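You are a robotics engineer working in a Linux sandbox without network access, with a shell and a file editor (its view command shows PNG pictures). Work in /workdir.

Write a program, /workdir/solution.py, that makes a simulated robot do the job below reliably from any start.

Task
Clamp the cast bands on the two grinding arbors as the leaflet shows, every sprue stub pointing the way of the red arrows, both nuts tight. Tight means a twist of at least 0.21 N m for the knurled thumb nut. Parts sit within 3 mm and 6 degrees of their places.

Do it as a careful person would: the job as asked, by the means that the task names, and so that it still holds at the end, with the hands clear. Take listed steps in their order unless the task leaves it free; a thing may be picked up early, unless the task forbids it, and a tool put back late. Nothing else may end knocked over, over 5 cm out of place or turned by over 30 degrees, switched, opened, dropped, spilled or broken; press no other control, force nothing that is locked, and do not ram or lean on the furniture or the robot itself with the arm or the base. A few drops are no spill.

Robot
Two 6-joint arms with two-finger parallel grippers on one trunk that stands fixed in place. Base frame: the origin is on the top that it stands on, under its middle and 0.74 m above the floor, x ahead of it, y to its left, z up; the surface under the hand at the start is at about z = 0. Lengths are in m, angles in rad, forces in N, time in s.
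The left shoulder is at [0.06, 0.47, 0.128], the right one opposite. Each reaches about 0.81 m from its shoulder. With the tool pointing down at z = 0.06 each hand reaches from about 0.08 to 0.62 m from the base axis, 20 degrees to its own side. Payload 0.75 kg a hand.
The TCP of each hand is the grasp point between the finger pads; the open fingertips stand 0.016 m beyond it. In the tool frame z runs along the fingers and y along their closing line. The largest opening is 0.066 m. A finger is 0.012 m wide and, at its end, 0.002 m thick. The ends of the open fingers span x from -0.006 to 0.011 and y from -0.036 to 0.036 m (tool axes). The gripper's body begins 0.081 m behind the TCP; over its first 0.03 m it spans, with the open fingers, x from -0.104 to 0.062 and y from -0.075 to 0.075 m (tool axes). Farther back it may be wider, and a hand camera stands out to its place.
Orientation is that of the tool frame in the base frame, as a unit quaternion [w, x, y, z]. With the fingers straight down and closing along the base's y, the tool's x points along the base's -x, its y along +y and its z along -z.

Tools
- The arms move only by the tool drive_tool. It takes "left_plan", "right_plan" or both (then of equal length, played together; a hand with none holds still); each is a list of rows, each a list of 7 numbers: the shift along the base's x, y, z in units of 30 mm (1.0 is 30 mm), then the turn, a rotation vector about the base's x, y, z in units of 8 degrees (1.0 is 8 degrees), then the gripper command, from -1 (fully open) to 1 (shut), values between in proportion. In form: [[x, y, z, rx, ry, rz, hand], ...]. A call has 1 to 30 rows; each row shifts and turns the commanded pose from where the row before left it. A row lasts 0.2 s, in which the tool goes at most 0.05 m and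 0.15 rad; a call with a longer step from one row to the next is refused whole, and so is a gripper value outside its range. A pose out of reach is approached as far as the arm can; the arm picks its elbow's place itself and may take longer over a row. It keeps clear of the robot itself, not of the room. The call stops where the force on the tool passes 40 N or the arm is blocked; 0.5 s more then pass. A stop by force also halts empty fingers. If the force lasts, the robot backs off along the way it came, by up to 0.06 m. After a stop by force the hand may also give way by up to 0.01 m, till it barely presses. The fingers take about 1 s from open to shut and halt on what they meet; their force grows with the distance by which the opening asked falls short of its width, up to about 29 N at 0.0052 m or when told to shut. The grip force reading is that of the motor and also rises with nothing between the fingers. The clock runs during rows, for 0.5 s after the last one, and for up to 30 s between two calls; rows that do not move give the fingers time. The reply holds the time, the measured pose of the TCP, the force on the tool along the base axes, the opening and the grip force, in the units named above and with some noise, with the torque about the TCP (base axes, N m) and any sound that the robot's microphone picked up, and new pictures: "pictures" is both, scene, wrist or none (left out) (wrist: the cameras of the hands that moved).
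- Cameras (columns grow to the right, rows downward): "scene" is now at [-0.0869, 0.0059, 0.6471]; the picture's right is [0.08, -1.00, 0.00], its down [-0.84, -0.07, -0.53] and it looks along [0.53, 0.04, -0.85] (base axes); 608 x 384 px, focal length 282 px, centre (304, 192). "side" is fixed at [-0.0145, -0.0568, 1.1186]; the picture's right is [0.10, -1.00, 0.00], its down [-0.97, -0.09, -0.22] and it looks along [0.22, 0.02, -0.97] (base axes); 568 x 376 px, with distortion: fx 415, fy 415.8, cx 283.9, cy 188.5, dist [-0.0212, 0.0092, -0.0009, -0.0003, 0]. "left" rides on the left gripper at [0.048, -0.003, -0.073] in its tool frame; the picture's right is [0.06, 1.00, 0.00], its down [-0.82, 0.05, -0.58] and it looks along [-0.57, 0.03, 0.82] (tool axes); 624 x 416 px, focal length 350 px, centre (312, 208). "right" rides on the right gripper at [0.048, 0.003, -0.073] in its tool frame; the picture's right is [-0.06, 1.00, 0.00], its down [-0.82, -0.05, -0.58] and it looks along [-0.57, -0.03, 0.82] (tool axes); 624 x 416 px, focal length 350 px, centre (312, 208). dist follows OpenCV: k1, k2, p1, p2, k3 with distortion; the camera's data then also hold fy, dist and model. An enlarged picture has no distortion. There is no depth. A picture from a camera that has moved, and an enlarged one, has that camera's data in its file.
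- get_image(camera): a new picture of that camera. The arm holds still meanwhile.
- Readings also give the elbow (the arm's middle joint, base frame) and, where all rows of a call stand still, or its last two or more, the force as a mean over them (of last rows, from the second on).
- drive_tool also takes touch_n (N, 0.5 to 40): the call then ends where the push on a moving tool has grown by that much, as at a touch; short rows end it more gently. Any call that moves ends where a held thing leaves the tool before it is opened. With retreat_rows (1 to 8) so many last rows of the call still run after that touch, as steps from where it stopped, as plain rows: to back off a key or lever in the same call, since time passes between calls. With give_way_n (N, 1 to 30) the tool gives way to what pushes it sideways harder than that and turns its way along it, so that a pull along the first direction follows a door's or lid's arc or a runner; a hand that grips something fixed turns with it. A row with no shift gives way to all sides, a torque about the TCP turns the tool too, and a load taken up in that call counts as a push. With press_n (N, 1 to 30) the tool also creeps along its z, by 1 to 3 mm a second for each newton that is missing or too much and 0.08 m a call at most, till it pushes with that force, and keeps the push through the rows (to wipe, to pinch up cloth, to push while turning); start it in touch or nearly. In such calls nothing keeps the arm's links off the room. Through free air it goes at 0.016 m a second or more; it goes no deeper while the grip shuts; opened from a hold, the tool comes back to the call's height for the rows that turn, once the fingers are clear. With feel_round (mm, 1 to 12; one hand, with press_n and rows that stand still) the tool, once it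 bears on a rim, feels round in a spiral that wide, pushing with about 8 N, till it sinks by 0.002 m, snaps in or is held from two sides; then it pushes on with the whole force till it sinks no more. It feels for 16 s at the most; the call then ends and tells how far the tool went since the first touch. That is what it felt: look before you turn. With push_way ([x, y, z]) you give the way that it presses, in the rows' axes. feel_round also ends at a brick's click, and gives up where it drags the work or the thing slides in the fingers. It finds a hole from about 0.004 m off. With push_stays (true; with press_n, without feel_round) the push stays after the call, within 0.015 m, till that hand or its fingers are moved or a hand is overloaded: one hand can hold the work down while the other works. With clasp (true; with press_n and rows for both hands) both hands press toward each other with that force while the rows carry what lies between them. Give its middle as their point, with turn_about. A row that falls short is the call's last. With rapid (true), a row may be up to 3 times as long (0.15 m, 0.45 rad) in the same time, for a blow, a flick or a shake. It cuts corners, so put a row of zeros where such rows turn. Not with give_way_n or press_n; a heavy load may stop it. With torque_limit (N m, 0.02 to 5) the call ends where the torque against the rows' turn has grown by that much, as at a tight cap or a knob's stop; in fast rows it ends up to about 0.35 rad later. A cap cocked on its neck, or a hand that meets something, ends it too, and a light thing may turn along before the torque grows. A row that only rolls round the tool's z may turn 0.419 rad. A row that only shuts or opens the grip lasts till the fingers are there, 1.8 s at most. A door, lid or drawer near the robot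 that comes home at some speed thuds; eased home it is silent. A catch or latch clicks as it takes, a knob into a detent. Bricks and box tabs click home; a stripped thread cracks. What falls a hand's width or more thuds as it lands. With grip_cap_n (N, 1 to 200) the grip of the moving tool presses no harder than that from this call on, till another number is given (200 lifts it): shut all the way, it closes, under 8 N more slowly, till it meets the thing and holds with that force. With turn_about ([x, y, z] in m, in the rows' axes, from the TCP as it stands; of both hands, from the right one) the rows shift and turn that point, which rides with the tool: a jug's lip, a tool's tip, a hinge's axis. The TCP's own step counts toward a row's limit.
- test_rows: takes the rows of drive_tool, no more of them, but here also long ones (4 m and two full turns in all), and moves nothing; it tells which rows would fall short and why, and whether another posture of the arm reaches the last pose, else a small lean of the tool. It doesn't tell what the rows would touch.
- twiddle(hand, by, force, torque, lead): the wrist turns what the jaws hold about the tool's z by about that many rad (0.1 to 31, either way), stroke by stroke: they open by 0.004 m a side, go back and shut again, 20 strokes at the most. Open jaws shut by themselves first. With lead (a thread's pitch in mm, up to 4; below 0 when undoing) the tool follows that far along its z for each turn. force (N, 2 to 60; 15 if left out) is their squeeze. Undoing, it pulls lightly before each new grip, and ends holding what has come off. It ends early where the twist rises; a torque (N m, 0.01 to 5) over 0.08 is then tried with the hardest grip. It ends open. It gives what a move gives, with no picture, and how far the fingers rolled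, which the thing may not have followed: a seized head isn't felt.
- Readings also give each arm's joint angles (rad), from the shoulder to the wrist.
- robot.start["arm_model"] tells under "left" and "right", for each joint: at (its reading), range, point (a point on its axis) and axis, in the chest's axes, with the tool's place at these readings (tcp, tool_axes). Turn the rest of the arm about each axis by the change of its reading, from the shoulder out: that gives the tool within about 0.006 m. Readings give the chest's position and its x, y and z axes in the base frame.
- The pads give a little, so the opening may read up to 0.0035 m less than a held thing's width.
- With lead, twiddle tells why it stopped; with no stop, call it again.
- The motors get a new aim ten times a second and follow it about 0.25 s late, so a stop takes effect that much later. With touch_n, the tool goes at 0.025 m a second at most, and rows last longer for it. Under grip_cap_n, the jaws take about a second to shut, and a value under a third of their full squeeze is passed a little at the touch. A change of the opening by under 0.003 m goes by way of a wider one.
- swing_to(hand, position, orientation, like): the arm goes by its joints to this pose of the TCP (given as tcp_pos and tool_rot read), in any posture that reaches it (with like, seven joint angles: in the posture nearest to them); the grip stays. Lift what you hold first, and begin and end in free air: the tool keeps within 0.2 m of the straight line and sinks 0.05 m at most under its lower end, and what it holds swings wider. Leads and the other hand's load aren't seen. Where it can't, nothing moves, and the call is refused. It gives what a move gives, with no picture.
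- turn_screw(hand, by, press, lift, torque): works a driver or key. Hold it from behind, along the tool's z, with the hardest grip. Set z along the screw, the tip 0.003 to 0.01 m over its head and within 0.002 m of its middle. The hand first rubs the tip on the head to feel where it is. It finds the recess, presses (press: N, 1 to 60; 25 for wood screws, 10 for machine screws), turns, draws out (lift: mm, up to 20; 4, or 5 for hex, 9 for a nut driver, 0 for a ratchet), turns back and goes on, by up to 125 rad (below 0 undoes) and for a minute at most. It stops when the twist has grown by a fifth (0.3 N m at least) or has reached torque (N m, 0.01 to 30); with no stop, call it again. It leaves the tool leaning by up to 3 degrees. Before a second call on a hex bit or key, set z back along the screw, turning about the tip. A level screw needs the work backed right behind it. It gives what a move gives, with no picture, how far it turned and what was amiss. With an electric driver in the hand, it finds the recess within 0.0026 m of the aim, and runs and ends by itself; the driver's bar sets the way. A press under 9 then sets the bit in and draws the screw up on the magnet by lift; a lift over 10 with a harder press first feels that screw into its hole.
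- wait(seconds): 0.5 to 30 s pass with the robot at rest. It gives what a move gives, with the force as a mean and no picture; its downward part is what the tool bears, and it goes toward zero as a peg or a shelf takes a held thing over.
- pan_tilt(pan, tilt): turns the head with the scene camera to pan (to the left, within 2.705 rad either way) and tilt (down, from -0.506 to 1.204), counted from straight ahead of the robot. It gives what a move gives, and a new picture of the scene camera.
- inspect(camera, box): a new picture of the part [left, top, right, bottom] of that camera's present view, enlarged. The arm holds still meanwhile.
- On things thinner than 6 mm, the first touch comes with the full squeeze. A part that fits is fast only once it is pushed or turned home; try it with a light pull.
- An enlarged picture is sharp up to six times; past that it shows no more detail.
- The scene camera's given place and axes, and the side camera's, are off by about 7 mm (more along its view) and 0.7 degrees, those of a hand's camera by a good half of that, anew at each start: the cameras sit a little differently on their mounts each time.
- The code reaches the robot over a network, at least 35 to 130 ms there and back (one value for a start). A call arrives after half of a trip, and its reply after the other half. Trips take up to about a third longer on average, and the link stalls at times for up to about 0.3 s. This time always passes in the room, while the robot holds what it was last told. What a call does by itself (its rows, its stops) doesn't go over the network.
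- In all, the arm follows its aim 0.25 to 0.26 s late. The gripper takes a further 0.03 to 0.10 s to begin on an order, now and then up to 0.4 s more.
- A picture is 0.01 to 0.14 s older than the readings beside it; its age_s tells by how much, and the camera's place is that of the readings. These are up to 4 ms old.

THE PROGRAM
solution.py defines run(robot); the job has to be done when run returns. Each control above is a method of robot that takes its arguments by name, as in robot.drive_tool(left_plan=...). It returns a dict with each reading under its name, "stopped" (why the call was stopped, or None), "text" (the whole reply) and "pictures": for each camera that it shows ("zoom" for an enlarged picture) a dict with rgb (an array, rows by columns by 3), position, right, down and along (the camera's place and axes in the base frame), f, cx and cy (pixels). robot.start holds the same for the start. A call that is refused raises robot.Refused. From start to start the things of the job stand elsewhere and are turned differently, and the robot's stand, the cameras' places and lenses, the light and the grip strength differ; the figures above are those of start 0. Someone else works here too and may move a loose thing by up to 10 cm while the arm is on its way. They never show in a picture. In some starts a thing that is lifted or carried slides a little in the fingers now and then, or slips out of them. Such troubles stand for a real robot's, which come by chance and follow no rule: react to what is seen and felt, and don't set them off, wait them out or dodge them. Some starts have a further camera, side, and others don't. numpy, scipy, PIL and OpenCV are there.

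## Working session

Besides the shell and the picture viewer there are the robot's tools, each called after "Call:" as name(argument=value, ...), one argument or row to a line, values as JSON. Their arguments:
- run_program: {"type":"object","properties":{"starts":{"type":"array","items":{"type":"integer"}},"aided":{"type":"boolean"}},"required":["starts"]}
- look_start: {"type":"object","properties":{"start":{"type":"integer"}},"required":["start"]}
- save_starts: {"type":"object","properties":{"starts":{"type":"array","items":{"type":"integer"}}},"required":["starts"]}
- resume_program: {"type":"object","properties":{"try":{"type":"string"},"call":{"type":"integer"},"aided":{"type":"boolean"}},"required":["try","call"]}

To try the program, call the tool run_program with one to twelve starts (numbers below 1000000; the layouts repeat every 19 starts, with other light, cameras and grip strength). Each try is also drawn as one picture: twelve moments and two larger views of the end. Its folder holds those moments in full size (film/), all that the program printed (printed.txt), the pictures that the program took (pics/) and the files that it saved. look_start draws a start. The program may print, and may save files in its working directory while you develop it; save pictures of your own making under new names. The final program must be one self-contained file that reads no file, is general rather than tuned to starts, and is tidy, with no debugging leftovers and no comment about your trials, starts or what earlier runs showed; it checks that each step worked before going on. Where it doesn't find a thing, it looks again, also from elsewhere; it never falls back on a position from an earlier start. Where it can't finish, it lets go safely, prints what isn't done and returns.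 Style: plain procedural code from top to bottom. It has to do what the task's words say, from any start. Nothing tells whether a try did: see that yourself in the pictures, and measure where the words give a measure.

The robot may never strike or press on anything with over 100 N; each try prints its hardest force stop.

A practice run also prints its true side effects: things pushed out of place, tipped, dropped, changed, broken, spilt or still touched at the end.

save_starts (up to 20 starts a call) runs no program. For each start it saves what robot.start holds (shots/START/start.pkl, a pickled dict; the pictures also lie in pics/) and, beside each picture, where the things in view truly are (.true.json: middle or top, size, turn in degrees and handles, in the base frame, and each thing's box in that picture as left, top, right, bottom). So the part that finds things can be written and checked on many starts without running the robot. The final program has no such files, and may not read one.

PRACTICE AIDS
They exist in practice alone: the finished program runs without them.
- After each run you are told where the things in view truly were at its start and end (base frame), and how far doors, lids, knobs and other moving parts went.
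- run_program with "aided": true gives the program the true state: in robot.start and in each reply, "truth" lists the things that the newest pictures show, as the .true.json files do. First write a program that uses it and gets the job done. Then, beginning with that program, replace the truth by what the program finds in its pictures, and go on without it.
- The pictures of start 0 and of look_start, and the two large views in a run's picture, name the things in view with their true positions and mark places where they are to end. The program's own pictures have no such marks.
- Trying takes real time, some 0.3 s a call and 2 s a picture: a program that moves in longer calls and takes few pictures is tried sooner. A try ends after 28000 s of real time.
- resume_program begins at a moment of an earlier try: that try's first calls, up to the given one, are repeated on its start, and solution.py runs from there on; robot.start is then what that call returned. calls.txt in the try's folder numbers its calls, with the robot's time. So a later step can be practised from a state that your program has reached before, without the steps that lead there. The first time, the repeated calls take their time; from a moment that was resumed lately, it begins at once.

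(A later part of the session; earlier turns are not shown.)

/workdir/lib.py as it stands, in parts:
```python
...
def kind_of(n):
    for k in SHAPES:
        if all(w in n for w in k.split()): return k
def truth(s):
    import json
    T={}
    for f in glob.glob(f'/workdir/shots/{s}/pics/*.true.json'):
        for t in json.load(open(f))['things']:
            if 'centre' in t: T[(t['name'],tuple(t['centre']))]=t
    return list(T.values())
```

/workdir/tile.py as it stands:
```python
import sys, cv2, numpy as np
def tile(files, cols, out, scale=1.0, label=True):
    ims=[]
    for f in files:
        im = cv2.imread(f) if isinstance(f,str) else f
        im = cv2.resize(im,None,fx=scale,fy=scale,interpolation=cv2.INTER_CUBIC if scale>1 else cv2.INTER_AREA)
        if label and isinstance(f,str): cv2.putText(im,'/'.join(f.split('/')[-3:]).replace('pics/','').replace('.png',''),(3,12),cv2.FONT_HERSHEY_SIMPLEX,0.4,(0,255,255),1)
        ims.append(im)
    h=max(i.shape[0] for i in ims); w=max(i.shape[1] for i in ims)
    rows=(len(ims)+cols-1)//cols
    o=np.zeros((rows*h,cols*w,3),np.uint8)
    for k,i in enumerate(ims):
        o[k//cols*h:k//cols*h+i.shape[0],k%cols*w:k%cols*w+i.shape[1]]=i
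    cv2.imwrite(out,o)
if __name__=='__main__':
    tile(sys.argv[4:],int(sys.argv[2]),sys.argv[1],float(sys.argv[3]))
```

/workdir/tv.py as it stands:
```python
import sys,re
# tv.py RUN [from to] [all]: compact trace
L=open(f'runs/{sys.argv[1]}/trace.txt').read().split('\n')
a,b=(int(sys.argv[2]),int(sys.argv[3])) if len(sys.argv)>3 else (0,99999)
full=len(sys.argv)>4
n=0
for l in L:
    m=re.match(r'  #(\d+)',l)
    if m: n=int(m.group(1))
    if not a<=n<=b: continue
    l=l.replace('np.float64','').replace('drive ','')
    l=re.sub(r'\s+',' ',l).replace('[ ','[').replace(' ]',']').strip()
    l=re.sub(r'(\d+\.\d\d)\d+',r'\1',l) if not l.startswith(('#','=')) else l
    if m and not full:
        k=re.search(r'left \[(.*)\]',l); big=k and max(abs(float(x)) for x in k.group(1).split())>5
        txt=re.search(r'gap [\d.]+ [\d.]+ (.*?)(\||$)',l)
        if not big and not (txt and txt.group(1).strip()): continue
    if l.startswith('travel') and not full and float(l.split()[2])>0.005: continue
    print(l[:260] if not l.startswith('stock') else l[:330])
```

```bash
cd /workdir && S='s/F \[[^]]*\] //'; echo START1; python3 tv.py 016_start1 0 999 all | awk '/===== nut/{p++} p>=2' | grep "^stroke\|^span\|^held\|^wring\|^=====\|stopped\|^locate" | cut -c1-110 | head -22; echo START8;  python3 tv.py 016_start8 | awk '/===== blue/{p++} p==1' | cut -c1-150 | head -12; echo START16; python3 tv.py 016_start16 0 999 all | awk '/===== nut/{p++} p==3' | grep -v "^travel" | cut -c1-190 | sed -n '4,26p'; python3 - <<'EOF'
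from lib import *
for k in ('nut','rose band','large collar'): print(k,set(tuple(t['size']) for s in range(38) for t in truth(s) if kind_of(t['name'])==k))
EOF
python3 tv.py 016_start16 | grep "^locate" | awk '{printf "%s %s %s | ", $2,$(NF-11),$(NF-9)}' | tr -d '[]' | cut -c1-900
```

```text
START1
===== nut right [0.049 -0.247 0.] attempt 1
locate nut [51.67 -246.98 1.82] lvl 0 score 0.74 sup 0.82 [(1.02), (0.89)]
locate nut [51.74 -247.33 1.04] lvl 0 score 0.72 sup 0.85 [(1.05), (0.63)]
held [1.11 -0.04 22.33] change [0.5 -0. -0.5 -0.1 0.3 0.] [(0.74), (0.7)]
span -1.74 4.01
stroke [258.81 -1.08 92.76 -99.42] 0.27
stroke [258.82 -0.83 86.00 -99.06] 1.18
stroke [259.15 -0.03 85.79 -98.77] 2.09
stroke [258.75 -2.33 85.77 -99.81] 3.01
stroke [258.84 -1.02 86.54 -98.85] 3.92
stroke [259.20 -1.58 85.33 -99.32] 4.83
stroke [258.73 -1.06 85.95 -99.06] 5.74
#464 645.3 r F [-2.2, -6.9, -3.9] T -0.32 gap 0.026 32.5 stopped in row 15 (right hand): the torque grew by th
stroke [258.13 1.27 84.31 -57.93] 6.54
wring 0.14 [0. 0.43]
===== nut left [0.362 0.128 0.] attempt 0
locate nut [369.25 128.65 -3.73] lvl 0 score 0.70 sup 0.61 [(0.75), (0.58)]
locate nut [369.14 128.44 -5.42] lvl 0 score 0.61 sup 0.73 [(0.81), (0.49)]
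===== nut right [0.1613 -0.0406 0.] attempt 1
locate nut [163.07 -41.55 -2.06] lvl 0 score 0.75 sup 0.68 [(0.87), (0.41)]
locate nut [161.92 -38.98 2.01] lvl 0 score 0.61 sup 0.53 [(0.68), (0.43)]
held [-1.29 0.19 26.39] change [-1.7 0.2 3.7 -0.2 -2.1 -0.] [(0.56), (0.66)]
START8
===== blue spacer left [0.295 0.184 0.021] attempt 0
locate blue spacer [297.27 185.43 24.21] lvl 0.02 score 0.97 sup 0.92 [(1.15), (0.96), (0.42)]
plan [0.00 0.] 0.01 0.01 0.02
locate blue spacer [296.26 186.72 23.31] lvl 0.02 score 0.94 sup 0.95 [(1.19), (0.68), (0.53)]
held [3.90 -0.13 17.17] change [0.1 -0.1 -0.1 0.5 1.2 -0.] [(1.0), (1.0)]
#131 192.6 l F [1.9, -1.9, 13.9] T -0.04 gap 0.0232 26.1 | to [222.6 -23. 56.2 0.] left [-0.8 -2.6 -5.5 -0.3]
JAM [-0.76 -2.58 -5.50 -4.81]
held [4.01 -0.08 16.81] change [0.1 0.1 -0.4 -0.5 -0.6 0.] [(0.96), (0.96)]
placed [-0.4 -0.1 0.1 0. -0.1 -0.] sup 0.46 tint 0.79 stub 1
stock bar(302,10)0.77 black(355,128)0.36 blue (292,-166)0.66 large(228,-257)0.69 nut(169,309)0.71 nut(28,-99)0.63 rose (296,129)0.72 rose (261,-212)0.
START16
#499 747.5 swing l F [-0.7, -1.7, 2.8] T 0.08 gap 0.0385 0.1
#500 751.4 r F [0.3, -10.9, -1.6] T 0.09 gap 0.0382 0.1 | to [63.7 -81.3 118. 0.] left [4.3 1. 0. -0.9]
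locate nut [64.73 -82.91 1.14] lvl 0 score 0.78 sup 0.89 [(1.11), (0.65)]
plan [-39.52 0.] 0.01 0.02 0.03
#504 753.9 r F [0.6, 6.4, -0.2] T 0.08 gap 0.0382 0.1 | to [64.7 -82.9 118. -39.5] left [3. 0.3 -2.3 -0.3]
#505 755.5 r F [1.1, 1.7, 3.7] T 0.0 gap 0.0382 0.1 | to [64.7 -82.9 42. -39.5] left [1.4 0.3 0.8 -0.1]
locate nut [64.25 -83.20 0.31] lvl 0 score 0.78 sup 0.87 [(1.1), (0.48)]
#507 757.1 r F [-0.8, 0.7, 3.7] T 0.08 gap 0.0382 0.0 | to [64.3 -83.2 18.3 -39.5] left [0.9 -0.9 -0.3 0.1]
#508 758.5 r F [-0.8, 1.5, 4.6] T -0.14 gap 0.0382 0.1 | to [64.3 -83.2 6.8 -39.5] left [0.5 -1.2 0.7 0.]
#509 760.0 r F [-1.0, 2.3, 6.4] T -0.11 gap 0.0262 33.0
#510 761.6 r F [-1.5, -1.2, -7.3] T -0.07 gap 0.0262 33.1 | to [63.8 -82.5 21.7 -39.4] left [-0. -1.3 0.6 -0.1]
#511 763.6 r F [-0.4, -1.9, 1.3] T 0.04 gap 0.0001 24.6 stopped in row 6 (right hand): the held thing left the tool; the commanded pose is now the measured one | to [63.8 -81.2 118. -39.3] l
#512 765.2 r F [-0.6, 1.5, 2.4] T -0.02 gap 0.0379 0.0
#513 769.1 r F [8.1, 2.6, 2.7] T -0.07 gap 0.0379 0.1 | to [330. -430. 170. 0.] left [2.1 2.3 3.3 0.1]
#514 769.9 swing r F [-7.0, -2.3, -4.6] T 0.01 gap 0.0379 0.0
stock nut(74,-68)0.27
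nut {(0.028, 0.027, 0.016)}
rose band {(0.026, 0.021, 0.006)}
large collar {(0.027, 0.026, 0.014)}
rose 181.04 18.43 | rose 181.10 22.77 | yellow 112.54 24.18 | yellow 112.75 23.83 | yellow 64.28 0.87 | yellow 63.84 1.03 | black 121.83 23.56 | black 121.48 22.41 | blue 171.63 22.47 | blue 171.02 22.67 | rose 41.45 25.04 | rose 42.47 24.06 | yellow 130.30 23.15 | yellow 130.23 22.54 | black 123.45 24.26 | black 123.38 23.45 | blue 53.24 23.90 | blue 52.78 24.05 | blue 65.73 0.84 | blue 64.95 0.47 | rose 64.21 23.95 | rose 64.14 22.90 | yellow 112.27 22.98 | yellow 112.24 22.27 | small 101.22 24.45 | small 100.72 25.37 | large 189.19 22.86 | large 188.80 23.91 | bar bar 45.69 | bar bar 45.44 | nut nut -105.45 | nut nut -105.13 | nut nut 277.13 | nut nut 276.10 | nut nut -82.91 | nut nut -83.20 | nut nut -66.94 | nut nut -69.97 | 
```

```bash
cd /workdir && ls && wc -l src/* && cat src/a_head.py src/b_vision.py
```

```text
an.py
build.sh
cal.pkl
dev.py
exp.py
g1.py
g2.py
lib.py
lib0.py
mkexp.py
p1.py
pics
runs
shots
smoke.py
solution.py
src
start0
sv.py
t1.py
t10.py
t11.py
t12.py
t13.py
t14.py
t15.py
t16.py
t17.py
t2.py
t3.py
t4.py
t5.py
t6.py
t7.py
t8.py
t9.py
tile.py
tv.py
v
w1.py
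w2.py
  182 src/a_head.py
  250 src/b_vision.py
  106 src/c_find.py
  145 src/d_motion.py
  243 src/e_survey.py
  403 src/f_task.py
 1329 total
"""Stacks bands, spacers and collars on the two grinding arbors, bridges them and tightens the nuts.

Lengths are in m and angles in rad. A pose is a 4 x 4 matrix in the base frame. A "spot" is
[x, y, z, yaw] of the point between the fingertips, with the fingers straight down.
"""
import re
from functools import lru_cache
from itertools import product

import cv2
import numpy as np
from scipy import ndimage
from scipy.spatial.transform import Rotation

MM = 0.001
DEGREE = np.pi / 180
HANDS = ("left", "right")

# The robot. Joint values leave out the unused third joint.
JOINTS = [0, 1, 3, 4, 5, 6]
TIP = 16.3 * MM                                          # fingertips beyond the TCP
OPEN = 66 * MM
STICTION = np.array([3.8, 9.8, 8.5, 1.2, 1.6, 4.5]) * 0.001  # how far each joint trails its aim
DROOP = np.array([0, -16, -10.5, 0, 0, 0]) * 0.001         # aim less reading, without the stiction
REACH = 0.592                                            # from shoulder to wrist, short of a straight elbow
WRIST = 0.216                                            # wrist above the fingertips
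TRAVEL = 0.118                                           # height of the fingertips that clears the studs
FINGER = np.array([[10.7, 29.8, -13.8], [8.8, -0.07, 16.4], [-1.3, -0.22, 16.1], [-21.1, 5.1, -40.4]]) * MM
# The hand as boxes: from and to along the tool's x, half width (beyond a finger's face for the first three),
# from and to above the fingertips.
HAND = np.array([[-5, 11, 7, 0, 12], [-12, 12, 16, 12, 30], [-25, 18, 28, 30, 97], [30, 62, 15, 72, 110],
                 [-35, 35, 75, 95, 140], [-110, 0, 35, 97, 180], [-50, 50, 50, 140, 280]]) * MM

# The fixture, in its own frame: origin on the table between the arbors, arrows along -x.
PLATE_TOP = 12 * MM
SEAT = 26 * MM
SHANK_TOP = 62.3 * MM
CONE_TOP = 71.5 * MM
STUD_TOP = 96.5 * MM
ARBOR_Y = 42 * MM
ARBORS = np.array([[-0.3, 42, 0], [-0.3, -42, 0]]) * MM
RIM = np.array([[-44.06, -84.7], [39.48, -84.7], [39.48, 84.7], [-44.06, 84.7]]) * MM

# The parts: outer radius, bore radius, height, and the width and height of their rounded edge.
SHAPES = {
    "rose band": np.array([10.6, 8.3, 6.6, 1.0, 4.2]) * MM,
    "yellow band": np.array([12.4, 10.1, 6.6, 1.0, 4.2]) * MM,
    "black spacer": np.array([10.5, 8.35, 6.0, 0.6, 0.6]) * MM,
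    "blue spacer": np.array([12.25, 10.1, 6.0, 0.6, 0.6]) * MM,
    "small collar": np.array([11.5, 8.3, 14.0, 0.6, 0.6]) * MM,
    "large collar": np.array([13.25, 10.1, 14.0, 0.6, 0.6]) * MM,
    "nut": np.array([13.2, 5.15, 16.0, 0.3, 0.3]) * MM,
    "bar": np.array([13.0, 4.5, 8.0, 0.3, 0.3]) * MM,
}
# Their colours: redness, yellowness, leeway in saturation and in hue, lightness and its leeway.
COLOURS = {
    "rose band": (0.345, 0.19, 0.18, 0.07, 4.5, 2.0),
    "yellow band": (0.25, 1.05, 0.35, 0.2, 4.2, 2.0),
    "black spacer": (0.03, 0.02, 0.15, 0.15, 3.4, 0.55),
    "blue spacer": (-0.35, -0.66, 0.3, 0.22, 4.1, 2.0),
    "small collar": (0.0, 0.03, 0.12, 0.12, 4.7, 0.6),
    "large collar": (0.0, 0.03, 0.12, 0.12, 4.7, 0.6),
    "nut": (0.21, 0.74, 0.22, 0.12, 4.4, 2.0),
    "bar": (0.75, 0.7, 0.28, 0.25, 4.3, 2.0),
    "table": (-0.29, -0.03, 0.13, 0.1, 4.2, 2.0),
}
BAR_HALF = 60 * MM
POST_TOP = 21 * MM
REST_TOP = 14 * MM
PITCH = 1.25 * MM
THREAD_START = 87 * MM       # the nut's underside where the thread takes it
TIGHT = 0.21                 # N m
FIRM = 0.31                  # N m, the twist aimed at

# The leaflet's steps, each with the parts for the thin arbor (on the left) and the thick one.
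BANDS, SPACERS = ("rose band", "yellow band"), ("black spacer", "blue spacer")
STEPS = [BANDS, SPACERS, BANDS, SPACERS, BANDS, ("small collar", "large collar"), ("bar",), ("nut", "nut")]


# ---------------------------------------------------------------- geometry

def rotation(vector):
    return cv2.Rodrigues(np.asarray(vector, float))[0]


def frame(place, axes=np.eye(3)):
    pose = np.eye(4)
    pose[:3, 3], pose[:3, :3] = place, axes
    return pose


def level(place, yaw=0.0):
    return frame(place, rotation([0, 0, yaw]))


def tool_at(spot):
    return frame(spot[:3] + np.array([0, 0, TIP]), rotation([0, 0, spot[3]]) @ np.diag([-1, 1, -1]))


def nudged(pose, step):
    return frame(pose[:3, 3] + step[:3], rotation(step[3:]) @ pose[:3, :3])


def difference(pose, other):
    return np.r_[pose[:3, 3] - other[:3, 3], Rotation.from_matrix(pose[:3, :3] @ other[:3, :3].T).as_rotvec()]


def carried(pose, points):
    return np.asarray(points) @ pose[:3, :3].T + pose[:3, 3]


def squared_up(axes):
    u, _, v = np.linalg.svd(np.asarray(axes, float).T)
    return u @ v


def wrapped(angle):
    return (angle + np.pi) % (2 * np.pi) - np.pi


def heading(vector):
    return np.arctan2(vector[1], vector[0])


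def apart(a, b):
    return np.linalg.norm(np.asarray(a)[..., :2] - np.asarray(b)[..., :2], axis=-1)


# ---------------------------------------------------------------- arm model

def new_arm(start, hand):
    """The arm's chain, and what is known of its errors: six joint offsets, sag, base shift, camera mount."""
    model, chest = start["arm_model"][hand], np.array(start["chest position"])
    axes = np.array(model["axis"])[JOINTS]
    arm = dict(hand=hand, side=1 if hand == "left" else -1, at=np.array(model["at"])[JOINTS],
               range=np.array(model["range"])[JOINTS], points=np.array(model["point"])[JOINTS] + chest,
               axes=axes / np.linalg.norm(axes, axis=1)[:, None],
               tool=frame(model["tcp"] + chest, squared_up(model["tool_axes"])),
               errors=np.zeros(16), droop=DROOP, stiction=STICTION, opening=OPEN, gap=OPEN, gains=1, parked=False)
    arm["spread"] = np.diag(np.r_[0.02, 0.015, 0.015, [0.035] * 3, 0.02, 0.015, 0.015, 0.002, [0.005] * 3, [0.006] * 3] ** 2)
    arm["shoulder"] = arm["points"][1]
    arm["lens"] = view_of(start["pictures"][hand])
    arm["mount"] = np.linalg.inv(arm["tool"]) @ arm["lens"]["pose"]
    arm["joints"] = arm["at"].copy()
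    return arm


def chain(arm, joints):
    """The tool's pose as the robot reads it at these joint angles, and its Jacobian."""
    link, axes, points = np.eye(4), [], []
    for axis, point, angle in zip(arm["axes"], arm["points"], joints - arm["at"]):
        axes.append(link[:3, :3] @ axis)
        points.append(carried(link, point))
        turn = rotation(axis * angle)
        link = link @ frame(point - turn @ point, turn)
    tool = link @ arm["tool"]
    return tool, np.hstack([np.cross(axes, tool[:3, 3] - points), axes]).T


def true_tool(arm, joints, errors):
    offsets = errors[:6].copy()
    offsets[1] += errors[6] * (apart(chain(arm, joints)[0][:3, 3], arm["shoulder"]) - 0.45)
    tool = chain(arm, joints + offsets)[0]
    tool[:3, 3] += errors[7:10]
    return tool


def true_camera(arm, joints, errors):
    return true_tool(arm, joints, errors) @ nudged(arm["mount"], errors[10:])


def joints_for(arm, goal, joints, errors):
    for _ in range(20):
        miss = difference(goal, true_tool(arm, joints, errors))
        if np.abs(miss).max() < 2e-5:
            break
        jacobian = chain(arm, joints)[1]
        step = np.linalg.solve(jacobian.T @ jacobian + 1e-5 * np.eye(6), jacobian.T @ miss)
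        joints = joints + step * min(1, 0.5 / np.abs(step).max())
    return joints


# ---------------------------------------------------------------- pictures

def view_of(picture, gains=1):
    axes = squared_up([picture["right"], picture["down"], picture["along"]])
    return dict(pose=frame(picture["position"], axes), f=picture["f"], rgb=(picture["rgb"] * gains).astype(np.float32),
                centre=np.array([picture["cx"], picture["cy"]]) - 0.5)


def project(view, points):
    local = (np.asarray(points) - view["pose"][:3, 3]) @ view["pose"][:3, :3]
    return local[..., :2] / np.maximum(local[..., 2:], 1e-3) * view["f"] + view["centre"]


def at_height(view, point, z):
    """Where the line of sight through the point is at height z."""
    eye = view["pose"][:3, 3]
    return eye + (point - eye) * (z - eye[2]) / (point[2] - eye[2])


def sample(image, pixels):
    pixels = np.asarray(pixels, np.float32)
    return cv2.remap(image, pixels[..., 0], pixels[..., 1], cv2.INTER_LINEAR, borderMode=cv2.BORDER_REPLICATE)


def in_sight(view, pixels):
    height, width = view["rgb"].shape[:2]
    inside = (pixels > 2).all(-1) & (pixels < [width - 3, height - 3]).all(-1)
    if "hidden" in view:
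        inside &= sample(view["hidden"], pixels.reshape(len(pixels), -1, 2)).reshape(inside.shape) == 0
    return inside


def grid(centre, half, step, z):
    """Points of a level grid, with x along the rows and y along the columns."""
    xs, ys = (middle + step * np.arange(-round(h / step), round(h / step) + 1) for middle, h in zip(centre, half))
    return np.stack(np.broadcast_arrays(xs[:, None], ys[None, :], z), -1)


def hand_view(arm, picture):
    """A hand camera's picture with the camera's corrected pose, the tool's pose and the fingers masked."""
    view = view_of(picture, arm["gains"])
    view["joints"] = joints_for(arm, view["pose"] @ np.linalg.inv(arm["mount"]), arm["joints"], np.zeros(16))
    view["tool"] = true_tool(arm, view["joints"], arm["errors"])
    view["pose"] = true_camera(arm, view["joints"], arm["errors"])
    hidden = np.zeros(view["rgb"].shape[:2], np.uint8)
    for corners in finger_corners(arm["gap"]):
        out = np.array([0, np.sign(corners[0, 1]) * 0.1, 0])
        shoulder = corners[1] + 0.6 * (corners[0] - corners[1])
        root = corners[2] + 1.4 * (corners[3] - corners[2])
        polygon = carried(view["tool"], [shoulder + out, shoulder, corners[1], corners[2], root, root + out])
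        cv2.fillPoly(hidden, [np.round(project(view, polygon)).astype(np.int32)], 255)
    view["hidden"] = cv2.dilate(hidden, np.ones((2 * round(view["f"] / 150) + 1,) * 2, np.uint8))
    return view


# ---------------------------------------------------------------- outlines, as rows of point and tangent

def line(start, end, count, margin=1.2 * MM):
    start, end = np.array(start, float), np.array(end, float)
    length = np.linalg.norm(end - start)
    along = (end - start) / length
    return np.hstack([start + np.linspace(margin, length - margin, count)[:, None] * along, np.tile(along, (count, 1))])


def arc(centre, radius, middle=0.0, half=np.pi, count=24):
    angles = middle + half * ((np.arange(count) + 0.5) * 2 / count - 1)
    out = np.c_[np.cos(angles), np.sin(angles), np.zeros(count)]
    return np.hstack([centre + radius * out, np.cross([0, 0, 1], out)])


def finger_corners(gap):
    return [(FINGER + [0, gap / 2, 0]) * [1, side, 1] for side in (-1, 1)]


def finger_outline(gap):
    return np.vstack([line(*ends) for c in finger_corners(gap) for ends in (
        (0.75 * c[0] + 0.25 * c[1], c[1], 16), (c[1], c[2], 8), (c[2], 0.9 * c[3] + 0.1 * c[2], 20))])


def arrow(y):
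    half = np.array([[-16, 3.09], [-30.1, 3.09], [-30.1, 9.3], [-42.4, 0]]) * MM
    return np.vstack([half, half[2::-1] * [1, -1]]) + [0, y]


def label():
    return np.array([[-22.05, -22.13], [-40.3, -22.13], [-40.3, 22.13], [-22.05, 22.13]]) * MM


def bar_corners():
    return np.array([[-1, -1], [1, -1], [1, 1], [-1, 1]]) * [BAR_HALF, SHAPES["bar"][0]]


def plate_outline(eye):
    """The printed arrows and label, the far rims of the plate and the flanks of the bare arbors."""
    edges = []
    for corners in (arrow(ARBOR_Y), arrow(-ARBOR_Y), label()):
        for a, b in zip(corners, np.roll(corners, -1, 0)):
            edges.append(line([*a, PLATE_TOP], [*b, PLATE_TOP], min(18, round(apart(a, b) / (1.8 * MM)))))
    for a, b in zip(RIM, np.roll(RIM, -1, 0)):
        if (eye[:2] - a) @ [b[1] - a[1], a[0] - b[0]] < 0:
            edges.append(line([*a, PLATE_TOP - 1.1 * MM], [*b, PLATE_TOP - 1.1 * MM], 24, 4 * MM))
    for axis, radius in zip(ARBORS[:, :2], (8.04 * MM, 9.8 * MM)):
        for side in (-1, 1):
            angle = heading(eye[:2] - axis) + side * np.arccos(min(0.9, radius / apart(eye, axis)))
            flank = axis + radius * np.array([np.cos(angle), np.sin(angle)])
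            edges.append(line([*flank, SEAT + 3 * MM], [*flank, SHANK_TOP - 3 * MM], 10))
    return np.vstack(edges)


def part_outline(kind, eye):
    """The edges of a part that are seen from the eye, in its own frame (origin in the middle of its underside)."""
    outer, bore, height, bulge, rise = SHAPES[kind]
    top = np.array([0, 0, height])
    if kind == "bar":
        corners = bar_corners()
        sides = [line([*a, height], [*b, height], round(apart(a, b) / (3 * MM)), 4 * MM)
                 for a, b in zip(corners, np.roll(corners, -1, 0))]
        return np.vstack(sides + [arc(top + [x, 0, 0], bore) for x in (-ARBOR_Y, ARBOR_Y)])
    if kind == "nut":
        return np.vstack([arc(top, outer, count=64), arc(top, bore)])
    rim = arc(top / 2, outer, count=72)
    out = rim[:, :3] * [1, 1, 0] / outer
    slope = -((eye - rim[:, :3]) * out).sum(1) / (eye[2] - height / 2)
    size = np.hypot(bulge, rise * slope)
    rim[:, :3] += out * (bulge ** 2 / size - bulge)[:, None]
    rim[:, 2] += np.sign(slope) * (height / 2 - rise) + rise ** 2 * slope / size
    return np.vstack([rim, arc(top - [0, 0, 0.5 * MM], bore, heading(eye), 1.1, 20)])


# ---------------------------------------------------------------- fitting an outline to a picture

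def strongest_edges(image, pixels, normals, reach):
    """How far along each normal the strongest edge lies, and whether there is one."""
    steps = np.arange(-reach - 1, reach + 1.01, 0.5)
    profiles = sample(image, pixels[:, None] + normals[:, None] * steps[:, None])
    slope = np.linalg.norm(ndimage.gaussian_filter1d(profiles, 1.5, axis=1, order=1, mode="nearest"), axis=2) * 2
    best = slope[:, 2:-2].argmax(1) + 2
    before, peak, after = (slope[np.arange(len(best)), best + k] for k in (-1, 0, 1))
    shift = steps[best] + 0.5 * np.clip(0.5 * (before - after) / np.minimum(before - 2 * peak + after, -1e-6), -1, 1)
    return shift, (peak >= np.maximum(before, after)) & (peak > 2.5)


def track(view, outline, pose, spread, reaches, step=np.zeros(6)):
    """Moves a pose with the covariance `spread` till its outline lies on the picture's edges.

    Returns the step, its covariance and the share of the visible outline that found its edge.
    """
    stiffness = np.linalg.inv(spread)
    scale = view["f"] / np.linalg.norm(view["pose"][:3, 3] - pose[:3, 3])
    for reach in np.maximum(np.array(reaches) * MM * scale, 1.5):
        now = nudged(pose, step)
        points = carried(now, outline[:, :3])
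        pixels = project(view, points)
        along = project(view, points + 1e-4 * outline[:, 3:] @ now[:3, :3].T) - pixels
        normals = along[:, ::-1] * [-1, 1] / (np.linalg.norm(along, axis=1)[:, None] + 1e-12)
        shift, found = strongest_edges(view["rgb"], pixels, normals, reach)
        seen = in_sight(view, pixels)
        pull = np.stack([((project(view, points + 1e-5 * e) - pixels) * normals).sum(1) / 1e-5 for e in np.eye(3)], 1)
        jacobian = np.hstack([pull, np.cross(points - now[:3, 3], pull)])
        noise, change = max(0.4, reach / 4), np.zeros(6)
        for slack in (3, 2, 1, 1):
            weights = (seen & found) / (4 * noise ** 2 + (2 * (shift - jacobian @ change) / slack) ** 2)
            firmness = jacobian.T @ (jacobian * weights[:, None]) + stiffness
            change = np.linalg.solve(firmness, jacobian.T @ (weights * shift) - stiffness @ step)
        step = step + change
    fitting = seen & found & (np.abs(shift - jacobian @ change) < max(0.8, 0.2 * MM * scale))
    return step, np.linalg.inv(firmness), fitting.sum() / max(seen.sum(), 0.3 * len(seen))


def variances(shift, lift, tilt, yaw):
    return np.diag(np.array([shift, shift, lift, tilt, tilt, yaw]) ** 2)


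def stand_out(image, seen, polygons, yaw, step, halo):
    """At each cell of a level picture, how much higher it is within the turned polygons than round them."""
    size = round((np.abs(np.vstack(polygons)).max() * 1.3 + halo) / step)
    stencil = np.zeros((2 * size + 1,) * 2, np.float32)
    for corners in polygons:
        cells = corners @ rotation([0, 0, yaw])[:2, :2].T / step + size
        cv2.fillPoly(stencil, [np.round(cells[:, ::-1]).astype(np.int32)], 1)
    round_it = cv2.dilate(stencil, cv2.getStructuringElement(cv2.MORPH_ELLIPSE, (2 * round(halo / step) + 1,) * 2)) - stencil
    means = []
    for kernel in (stencil / stencil.sum(), round_it / round_it.sum()):
        total, share = (cv2.filter2D(layer.astype(np.float32), -1, kernel, borderType=cv2.BORDER_CONSTANT) for layer in (image * seen, seen))
        means.append(total / np.maximum(share, 0.6))
    return means[0] - means[1]


def best_of(points, yaws, scores):
    turn, *cell = np.unravel_index(np.argmax(scores), np.shape(scores))
    return level([*points[tuple(cell)][:2], 0], yaws[turn]), np.max(scores)


def plate_match(view, around, half, step, yaws):
    """The plate's level pose at which its red arrows and white label match the picture best."""
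    points = grid(around, half, step, PLATE_TOP)
    pixels = project(view, points)
    seen = in_sight(view, pixels)
    r, g, b = np.moveaxis(sample(view["rgb"], pixels), -1, 0)
    red = np.clip((r - 1.3 * np.maximum(g, b)) / (r + 10), 0, 0.3) * (b > 0.7 * g)
    white = np.clip((np.minimum(r, np.minimum(g, b)) - 70) / 150, 0, 0.3)
    scores = np.array([[stand_out(red, seen, [arrow(ARBOR_Y), arrow(-ARBOR_Y)], yaw, step, 8 * MM),
                        stand_out(white, seen, [label()], yaw, step, 8 * MM)] for yaw in yaws])
    return best_of(points, yaws, scores.min(1) + 0.2 * scores.sum(1))[0]


def white_balance(view, plate):
    """Gains that make the plate's label a standard grey."""
    points = carried(plate, grid(label().mean(0), (7 * MM, 20 * MM), MM, PLATE_TOP))
    white = np.percentile(sample(view["rgb"], project(view, points)), 70, axis=(0, 1))
    return 180 / white


def learn(arm, view, outline, apparent, wobble, reaches, guess=None):
    """Updates the arm's errors from a known thing in a picture.

    apparent(errors) is the pose at which the thing would appear in the view if the arm had these errors.
    """
    errors, spread = arm["errors"], arm["spread"]
    expected = apparent(errors)
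    jacobian = np.array([difference(apparent(errors + 1e-5 * e), expected) / 1e-5 for e in np.eye(16)]).T
    prior = jacobian @ spread @ jacobian.T + wobble
    guess = expected if guess is None else guess
    rough = nudged(guess, track(view, outline, guess, prior, reaches)[0])
    loose = variances(0.01, 0.01, 0.1, 0.1)
    step, doubt, support = track(view, outline, rough, loose, reaches[-2:])
    if support < 0.55:
        return False
    gain = spread @ jacobian.T @ np.linalg.inv(prior + doubt)
    arm["errors"] = errors + gain @ difference(nudged(rough, step), expected)
    arm["spread"] = spread - gain @ jacobian @ spread
    return True


def learn_from_plate(arm, view, plate, searching):
    yaws = heading(plate[:, 0]) + np.arange(-6, 7, 2) * DEGREE
    guess = plate_match(view, plate[:3, 3], (0.11, 0.13), MM, yaws) if searching else plate
    outline = plate_outline(carried(np.linalg.inv(guess), view["pose"][:3, 3]))
    return learn(arm, view, outline, lambda errors: view["pose"] @ np.linalg.inv(true_camera(arm, view["joints"], errors)) @ plate,
                 variances(0.4 * MM, 0.4 * MM, 0.003, 0.003), (4, 3, 2, 1.5, 1, 1), guess)


def learn_from_fingers(arm, pictures):
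    """The fingers stay sharp in the mean of several pictures, while the background blurs."""
    view = dict(view_of(pictures[0]), pose=nudged(arm["mount"], arm["errors"][10:]),
                rgb=np.mean([picture["rgb"] for picture in pictures], 0).astype(np.float32))
    return learn(arm, view, finger_outline(arm["gap"]), lambda errors: view["pose"] @ np.linalg.inv(nudged(arm["mount"], errors[10:])),
                 variances(0.2 * MM, 0.3 * MM, 0.003, 0.003), (7, 6, 4, 3, 2, 1, 0.5, 0.5))
```

```bash
cd /workdir && cat src/c_find.py src/d_motion.py
```

```text
# ---------------------------------------------------------------- finding the parts

def likeness(view, kind, blur=0.8):
    """From 0 to 1, how much each pixel has the kind's colour. On a log scale, shadows change only the lightness."""
    r, g, b = np.moveaxis(np.log(cv2.GaussianBlur(view["rgb"], (0, 0), blur) + 6), -1, 0)
    red, yellow, saturation_leeway, hue_leeway, light, light_leeway = COLOURS[kind]
    saturation = np.hypot(red, yellow)
    along, across = ((r - g) * red + (g - b) * yellow) / saturation, ((g - b) * red - (r - g) * yellow) / saturation
    across = across * np.clip(saturation / np.maximum(along, 1e-3), 1, 2 if saturation > 0.1 else 1)
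    off = ((along - saturation) / saturation_leeway) ** 2 + (across / hue_leeway) ** 2 + (((r + g + b) / 3 - light) / light_leeway) ** 2
    return np.exp(-off / 2).astype(np.float32)


def shifted(image, offset):
    matrix = np.array([[1, 0, -offset[1]], [0, 1, -offset[0]]], np.float32)
    return cv2.warpAffine(image, matrix, image.shape[::-1], borderMode=cv2.BORDER_REPLICATE)


def round_scores(view, image, kind, points, step):
    """How well a round part stands out on all sides if it stood at each of the grid's points."""
    outer, bore, height, _, rise = SHAPES[kind]
    top, foot = (sample(image, project(view, points + [0, 0, z])) for z in (height - rise / 3, rise / 3))
    towards = view["pose"][:2, 3] - points[..., :2]
    contrasts = []
    for angle in np.arange(16) * np.pi / 8:
        out = np.array([np.cos(angle), np.sin(angle)])
        beside = np.where(towards @ out > 0, *(shifted(plane, out * (outer + 1.3 * MM) / step) for plane in (foot, top)))
        contrasts.append(shifted(top, out * (outer - MM) / step) - beside)
    score = np.sort(contrasts, 0)[:-2].mean(0)
    within = np.mean([shifted(top, arm * 0.0075 / step if kind == "nut" else arm * 0.5 * bore / step) for arm in arc(0, 1, count=8)[:, :2]], 0)
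    if kind == "nut":
        score = np.minimum(score, within - 0.2)
    elif kind == "yellow band":
        score = score - within
    return score * in_sight(view, project(view, points + [0, 0, height]))


def bar_scores(view, image, points, step, yaws):
    pixels = project(view, points + [0, 0, SHAPES["bar"][2]])
    plane, seen = sample(image, pixels), in_sight(view, pixels)
    return np.array([stand_out(plane, seen, [bar_corners()], yaw, step, 7 * MM) for yaw in yaws])


def match_part(view, image, kind, around, reach):
    """The best match of the part within reach of a pose and at its height. Gives a level pose and its score."""
    step = 0.8 * MM if kind == "bar" else 0.45 * MM
    points = grid(around[:2, 3], (reach + (0.07 if kind == "bar" else 0.016),) * 2, step, around[2, 3])
    yaws = heading(around[:, 0]) + (np.arange(-9, 10, 1.5) * DEGREE if kind == "bar" else np.zeros(1))
    scores = bar_scores(view, image, points, step, yaws) if kind == "bar" else round_scores(view, image, kind, points, step)[None]
    pose, score = best_of(points, yaws, scores * (apart(points, around[:3, 3]) < reach))
    pose[2, 3] = around[2, 3]
    return pose, score


def fit_part(view, image, kind, pose, spread, on_arbor=False):
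    """Fits the part's outline to the picture's edges, starting once from those of its colour. Gives pose and support."""
    eye = carried(np.linalg.inv(pose), view["pose"][:3, 3])
    outline = part_outline(kind, eye)
    if on_arbor:
        outline = outline[outline[:, :2] @ eye[:2] > -0.3 * SHAPES[kind][0] * apart(eye, [0, 0])]
    tinted = dict(view, rgb=np.dstack([100 * image] * 3))
    starts = [track(first, outline, pose, spread, (1.2, 0.8, 0.5))[0] for first in (tinted, view)]
    step, _, support = max((track(view, outline, pose, spread, (0.3, 0.25), start) for start in starts), key=lambda fit: fit[2])
    return nudged(pose, step), support


def along_stub(view, image, kind, pose):
    """The band's pose turned so that its x runs along the sprue stub, and how clearly the stub shows."""
    outer, _, height, _, _ = SHAPES[kind]
    angles = np.arange(720) * np.pi / 360
    out = np.c_[np.cos(angles), np.sin(angles), 0 * angles]
    across = np.cross([0, 0, 1], out)
    spine = (outer + np.linspace(1.8, 3.6, 5)[:, None, None] * MM) * out + [0, 0, height / 2]
    pixels = [project(view, carried(pose, spine + offset * MM * across)) for offset in (-2.4, -1.8, -0.8, 0, 0.8, 1.8, 2.4)]
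    strips = np.array([sample(image, p).mean(0) for p in pixels])
    middle = strips[2:5].mean(0)
    contrast = np.minimum(middle - strips[:2].mean(0), middle - strips[5:].mean(0))
    contrast = ndimage.gaussian_filter1d(contrast * np.all([in_sight(view, p) for p in pixels[1:-1]], (0, 1)), 2, mode="wrap")
    return pose @ level([0, 0, 0], angles[contrast.argmax()]), contrast.max()


def levels_of(kind):
    """The heights at which the part may stand, the usual one first."""
    return {"nut": (0, PLATE_TOP), "bar": (REST_TOP, 0)}.get(kind, (POST_TOP, PLATE_TOP, 0))


def locate(view, kind, around, reach):
    """The pose of a part that lies within reach of the given one, or None."""
    image, fits = likeness(view, kind, 1.0), []
    for z in levels_of(kind):
        pose, score = match_part(view, image, kind, frame(at_height(view, around[:3, 3], z), around[:3, :3]), reach)
        pose, support = fit_part(view, image, kind, pose, variances(3 * MM, 2.5 * MM, 0.004, 0.03))
        fits.append((support + 0.3 * score - 0.02 * abs(pose[2, 3] - z) / MM, pose, z, score, support))
    _, pose, z, score, support = max(fits, key=lambda fit: fit[0])
    #T tr('locate',kind,pose[:3,3]*1000,'lvl',z,'score',score,'sup',support,[round(f[0],2) for f in fits]); keep('locate',view=view,kind=kind,T=pose,around=around,reach=reach)
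    if score < 0.2 or support < 0.5:
        return None
    pose[:3, 3] = at_height(view, pose[:3, 3], np.clip(pose[2, 3], z - 2.5 * MM, z + 2.5 * MM))
    if kind in BANDS:
        pose, clarity = along_stub(view, image, kind, pose)
        #T tr('stub',heading(pose[:,0])*57.3,clarity); LOG[-1][1]['T']=pose
        if clarity < 0.1:
            return None
    return pose


# ---------------------------------------------------------------- moving

def note(arm, reply):
    arm["joints"] = np.array(reply[arm["hand"] + "_joint angles"])[JOINTS]
    arm["gap"] = reply[arm["hand"] + "_finger_gap"]
    return reply


def spot_of(arm):
    tool = true_tool(arm, arm["joints"], arm["errors"])
    roll = arm["side"] * (arm["joints"][5] - arm["joints"][0])
    return np.r_[carried(tool, [0, 0, TIP]), roll + wrapped(heading(-tool[:, 0]) - roll)]


def sagged(arm, joints):
    """The aim at which the joints would rest at these angles if they had no stiction."""
    aim = joints + arm["droop"]
    aim[1] -= 0.05 * (apart(chain(arm, joints)[0][:3, 3], arm["shoulder"]) - 0.4)
    return aim


def aim_for(arm, spot):
    """The joint angles to aim at for this spot."""
    azimuth = heading(spot[:2] - arm["shoulder"][:2])
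    seed = np.array([-arm["side"] * azimuth, 0.2, 1.6, 0, 1.35, arm["side"] * (spot[3] - azimuth)])
    return sagged(arm, joints_for(arm, tool_at(spot), seed, arm["errors"]))


def swing(robot, arm, spot):
    """Goes by the joints through free air. This also makes the commanded pose known again."""
    aim = aim_for(arm, spot)
    pose = chain(arm, aim)[0]
    x, y, z, w = Rotation.from_matrix(pose[:3, :3]).as_quat()
    note(arm, robot.swing_to(hand=arm["hand"], position=pose[:3, 3].tolist(), orientation=[w, x, y, z],
                             like=np.insert(aim, 2, 0).tolist()))
    arm["aim"] = aim


def rows_of(arm, steps):
    grip = float(np.clip(1 - 2 * arm["opening"] / OPEN, -1, 1))
    return [[*(step[:3] / 0.03).tolist(), *(step[3:] / (8 * DEGREE)).tolist(), grip] for step in steps]


def can_go_down_to(robot, arm, spot):
    """Asks the robot whether the arm would meet its own body at this spot or just beside it."""
    above = way_between(arm, spot_of(arm), np.r_[spot[:2], TRAVEL + 0.05, spot[3]], 4)
    round_it = spot + np.array([[0, 0, -6, 0], [4, 0, -6, 0], [0, 4, -6, 0], [-4, 0, -6, 0], [0, -4, -6, 0]]) * MM
    poses = [chain(arm, aim)[0] for aim in (arm["aim"], *(aim_for(arm, one) for one in (*above, *round_it)))]
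    reply = robot.test_rows(**{arm["hand"] + "_plan": rows_of(arm, [difference(b, a) for a, b in zip(poses, poses[1:])])})
    #T if 'fall short' in reply['text']: tr('test',spot*[1000,1000,1000,57.3],reply['text'][20:110])
    short = re.search(r"(\d+) \(row", reply["text"])
    return short is None or int(short[1]) <= len(above)


def send(robot, arm, steps, **options):
    rows = rows_of(arm, steps)
    for first in range(0, len(rows), 30):
        reply = note(arm, robot.drive_tool(**{arm["hand"] + "_plan": rows[first:first + 30]}, **options))
        if reply["stopped"]:
            arm["aim"] = sagged(arm, arm["joints"])
            break
    return reply


def way_between(arm, start, goal, count):
    """Spots on an arc round the shoulder. A straight way would cut in and throw the elbow back at the wall."""
    centre = arm["shoulder"][:2]
    ends = [np.r_[apart(spot, centre), heading(spot[:2] - centre), spot[2:]] for spot in (start, goal)]
    radius, azimuth, z, yaw = np.linspace(*ends, count + 1)[1:].T
    return np.c_[centre[0] + radius * np.cos(azimuth), centre[1] + radius * np.sin(azimuth), z, yaw]


def glide(robot, arm, goal, pace=0.03, free=True):
    """Moves to the goal, each joint's aim leading by its stiction. Returns what is left of the way."""
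    start, joints, aim = spot_of(arm), arm["joints"], arm["aim"]
    count = int(max(np.linalg.norm((goal - start)[:3]) / pace, abs(goal[3] - start[3]) / 0.125)) + 1
    resting, ways, steps = joints, np.zeros(6), []
    for spot in way_between(arm, start, goal, count):
        joints = joints_for(arm, tool_at(spot), joints, arm["errors"])
        moving = np.abs(joints - resting) > np.array([0.5, 0.5, 0.7, 1.5, 1.5, 3]) * 0.001
        ways = np.where(moving, np.sign(joints - resting), ways)
        resting = np.where(moving, joints, resting)
        ahead = np.where(moving, sagged(arm, resting) + ways * arm["stiction"], aim)
        step = difference(chain(arm, ahead)[0], chain(arm, aim)[0])
        pieces = int(max(np.linalg.norm(step[:3]) / 0.048, np.linalg.norm(step[3:]) / 0.145)) + 1
        steps += [step / pieces] * pieces
        aim = ahead
    arm["aim"] = aim
    if not send(robot, arm, steps + [np.zeros(6)])["stopped"] and free:
        lead = aim - sagged(arm, arm["joints"])
        trailing = np.where(ways != 0, lead - ways * arm["stiction"], lead - np.clip(lead, -arm["stiction"], arm["stiction"]))
        if np.abs(trailing[:3]).max() > 0.02 or np.abs(trailing).max() > 0.04:
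            #T tr('RESYNC',trailing*1000)
            arm["aim"] = aim - trailing
        else:
            trailing = np.clip(trailing, -0.008, 0.008)
            arm["droop"] = np.clip(arm["droop"] + 0.35 * trailing, DROOP - 0.008, DROOP + 0.008)
            arm["stiction"] = np.clip(arm["stiction"] + 0.2 * ways * trailing, 0.4 * STICTION, 1.6 * STICTION)
    #T keep('glide',hand=arm['hand'],aim=aim,q=arm['joints'],want=joints,ways=ways,count=count,free=free,droop=arm['droop'],st=arm['stiction'],dist=np.linalg.norm((goal-start)[:3]))
    return goal - spot_of(arm)


def settle(robot, arm, goal, pace, across, upward):
    """Glides to the goal, and again while the hand rests farther off it than allowed."""
    for attempt in range(5):
        left = glide(robot, arm, goal, pace)
        there = np.linalg.norm(left[:2]) < across and abs(left[2]) < upward and abs(left[3]) < 0.8 * DEGREE
        if there or (attempt > 0 and np.linalg.norm(left[:3]) > 6 * MM):
            break
    return left


def set_opening(robot, arm, opening):
    if opening != arm["opening"]:
        arm["opening"] = opening
        send(robot, arm, [np.zeros(6)] * 3)


def roll(robot, arm, angle, rate, sink=0.0, **options):
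    """Turns the wrist alone, counter-clockwise as seen from above, and lets the aim sink meanwhile."""
    pose, count = chain(arm, arm["aim"])[0], int(abs(angle) / rate) + 1
    step = np.r_[pose[:3, 2] * sink, -pose[:3, 2] * angle]
    arm["aim"] = joints_for(arm, nudged(pose, step), arm["aim"] + [0, 0, 0, 0, 0, arm["side"] * angle], np.zeros(16))
    return send(robot, arm, [step / count] * count, rapid=rate > 0.14, **options)


def picture_of(robot, camera):
    return robot.get_image(camera=camera)["pictures"][camera]


def enlarged(robot, camera, view, point, power):
    size = np.array(view["rgb"].shape[1::-1])
    middle = np.clip(project(view, point), size / power / 2, size - size / power / 2)
    box = np.round(np.r_[middle - size / power / 2, middle + size / power / 2]).astype(int)
    return robot.inspect(camera=camera, box=box.tolist())["pictures"]["zoom"]


def close_view(robot, arm, point, width):
    """An enlarged picture of the hand's camera that spans about this width round the point."""
    view = dict(arm["lens"], pose=true_camera(arm, arm["joints"], arm["errors"]))
    distance = np.linalg.norm(view["pose"][:3, 3] - point)
    power = np.clip(view["rgb"].shape[0] * distance / (view["f"] * width), 1, 5)
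    return hand_view(arm, enlarged(robot, arm["hand"], view, point, power))
```

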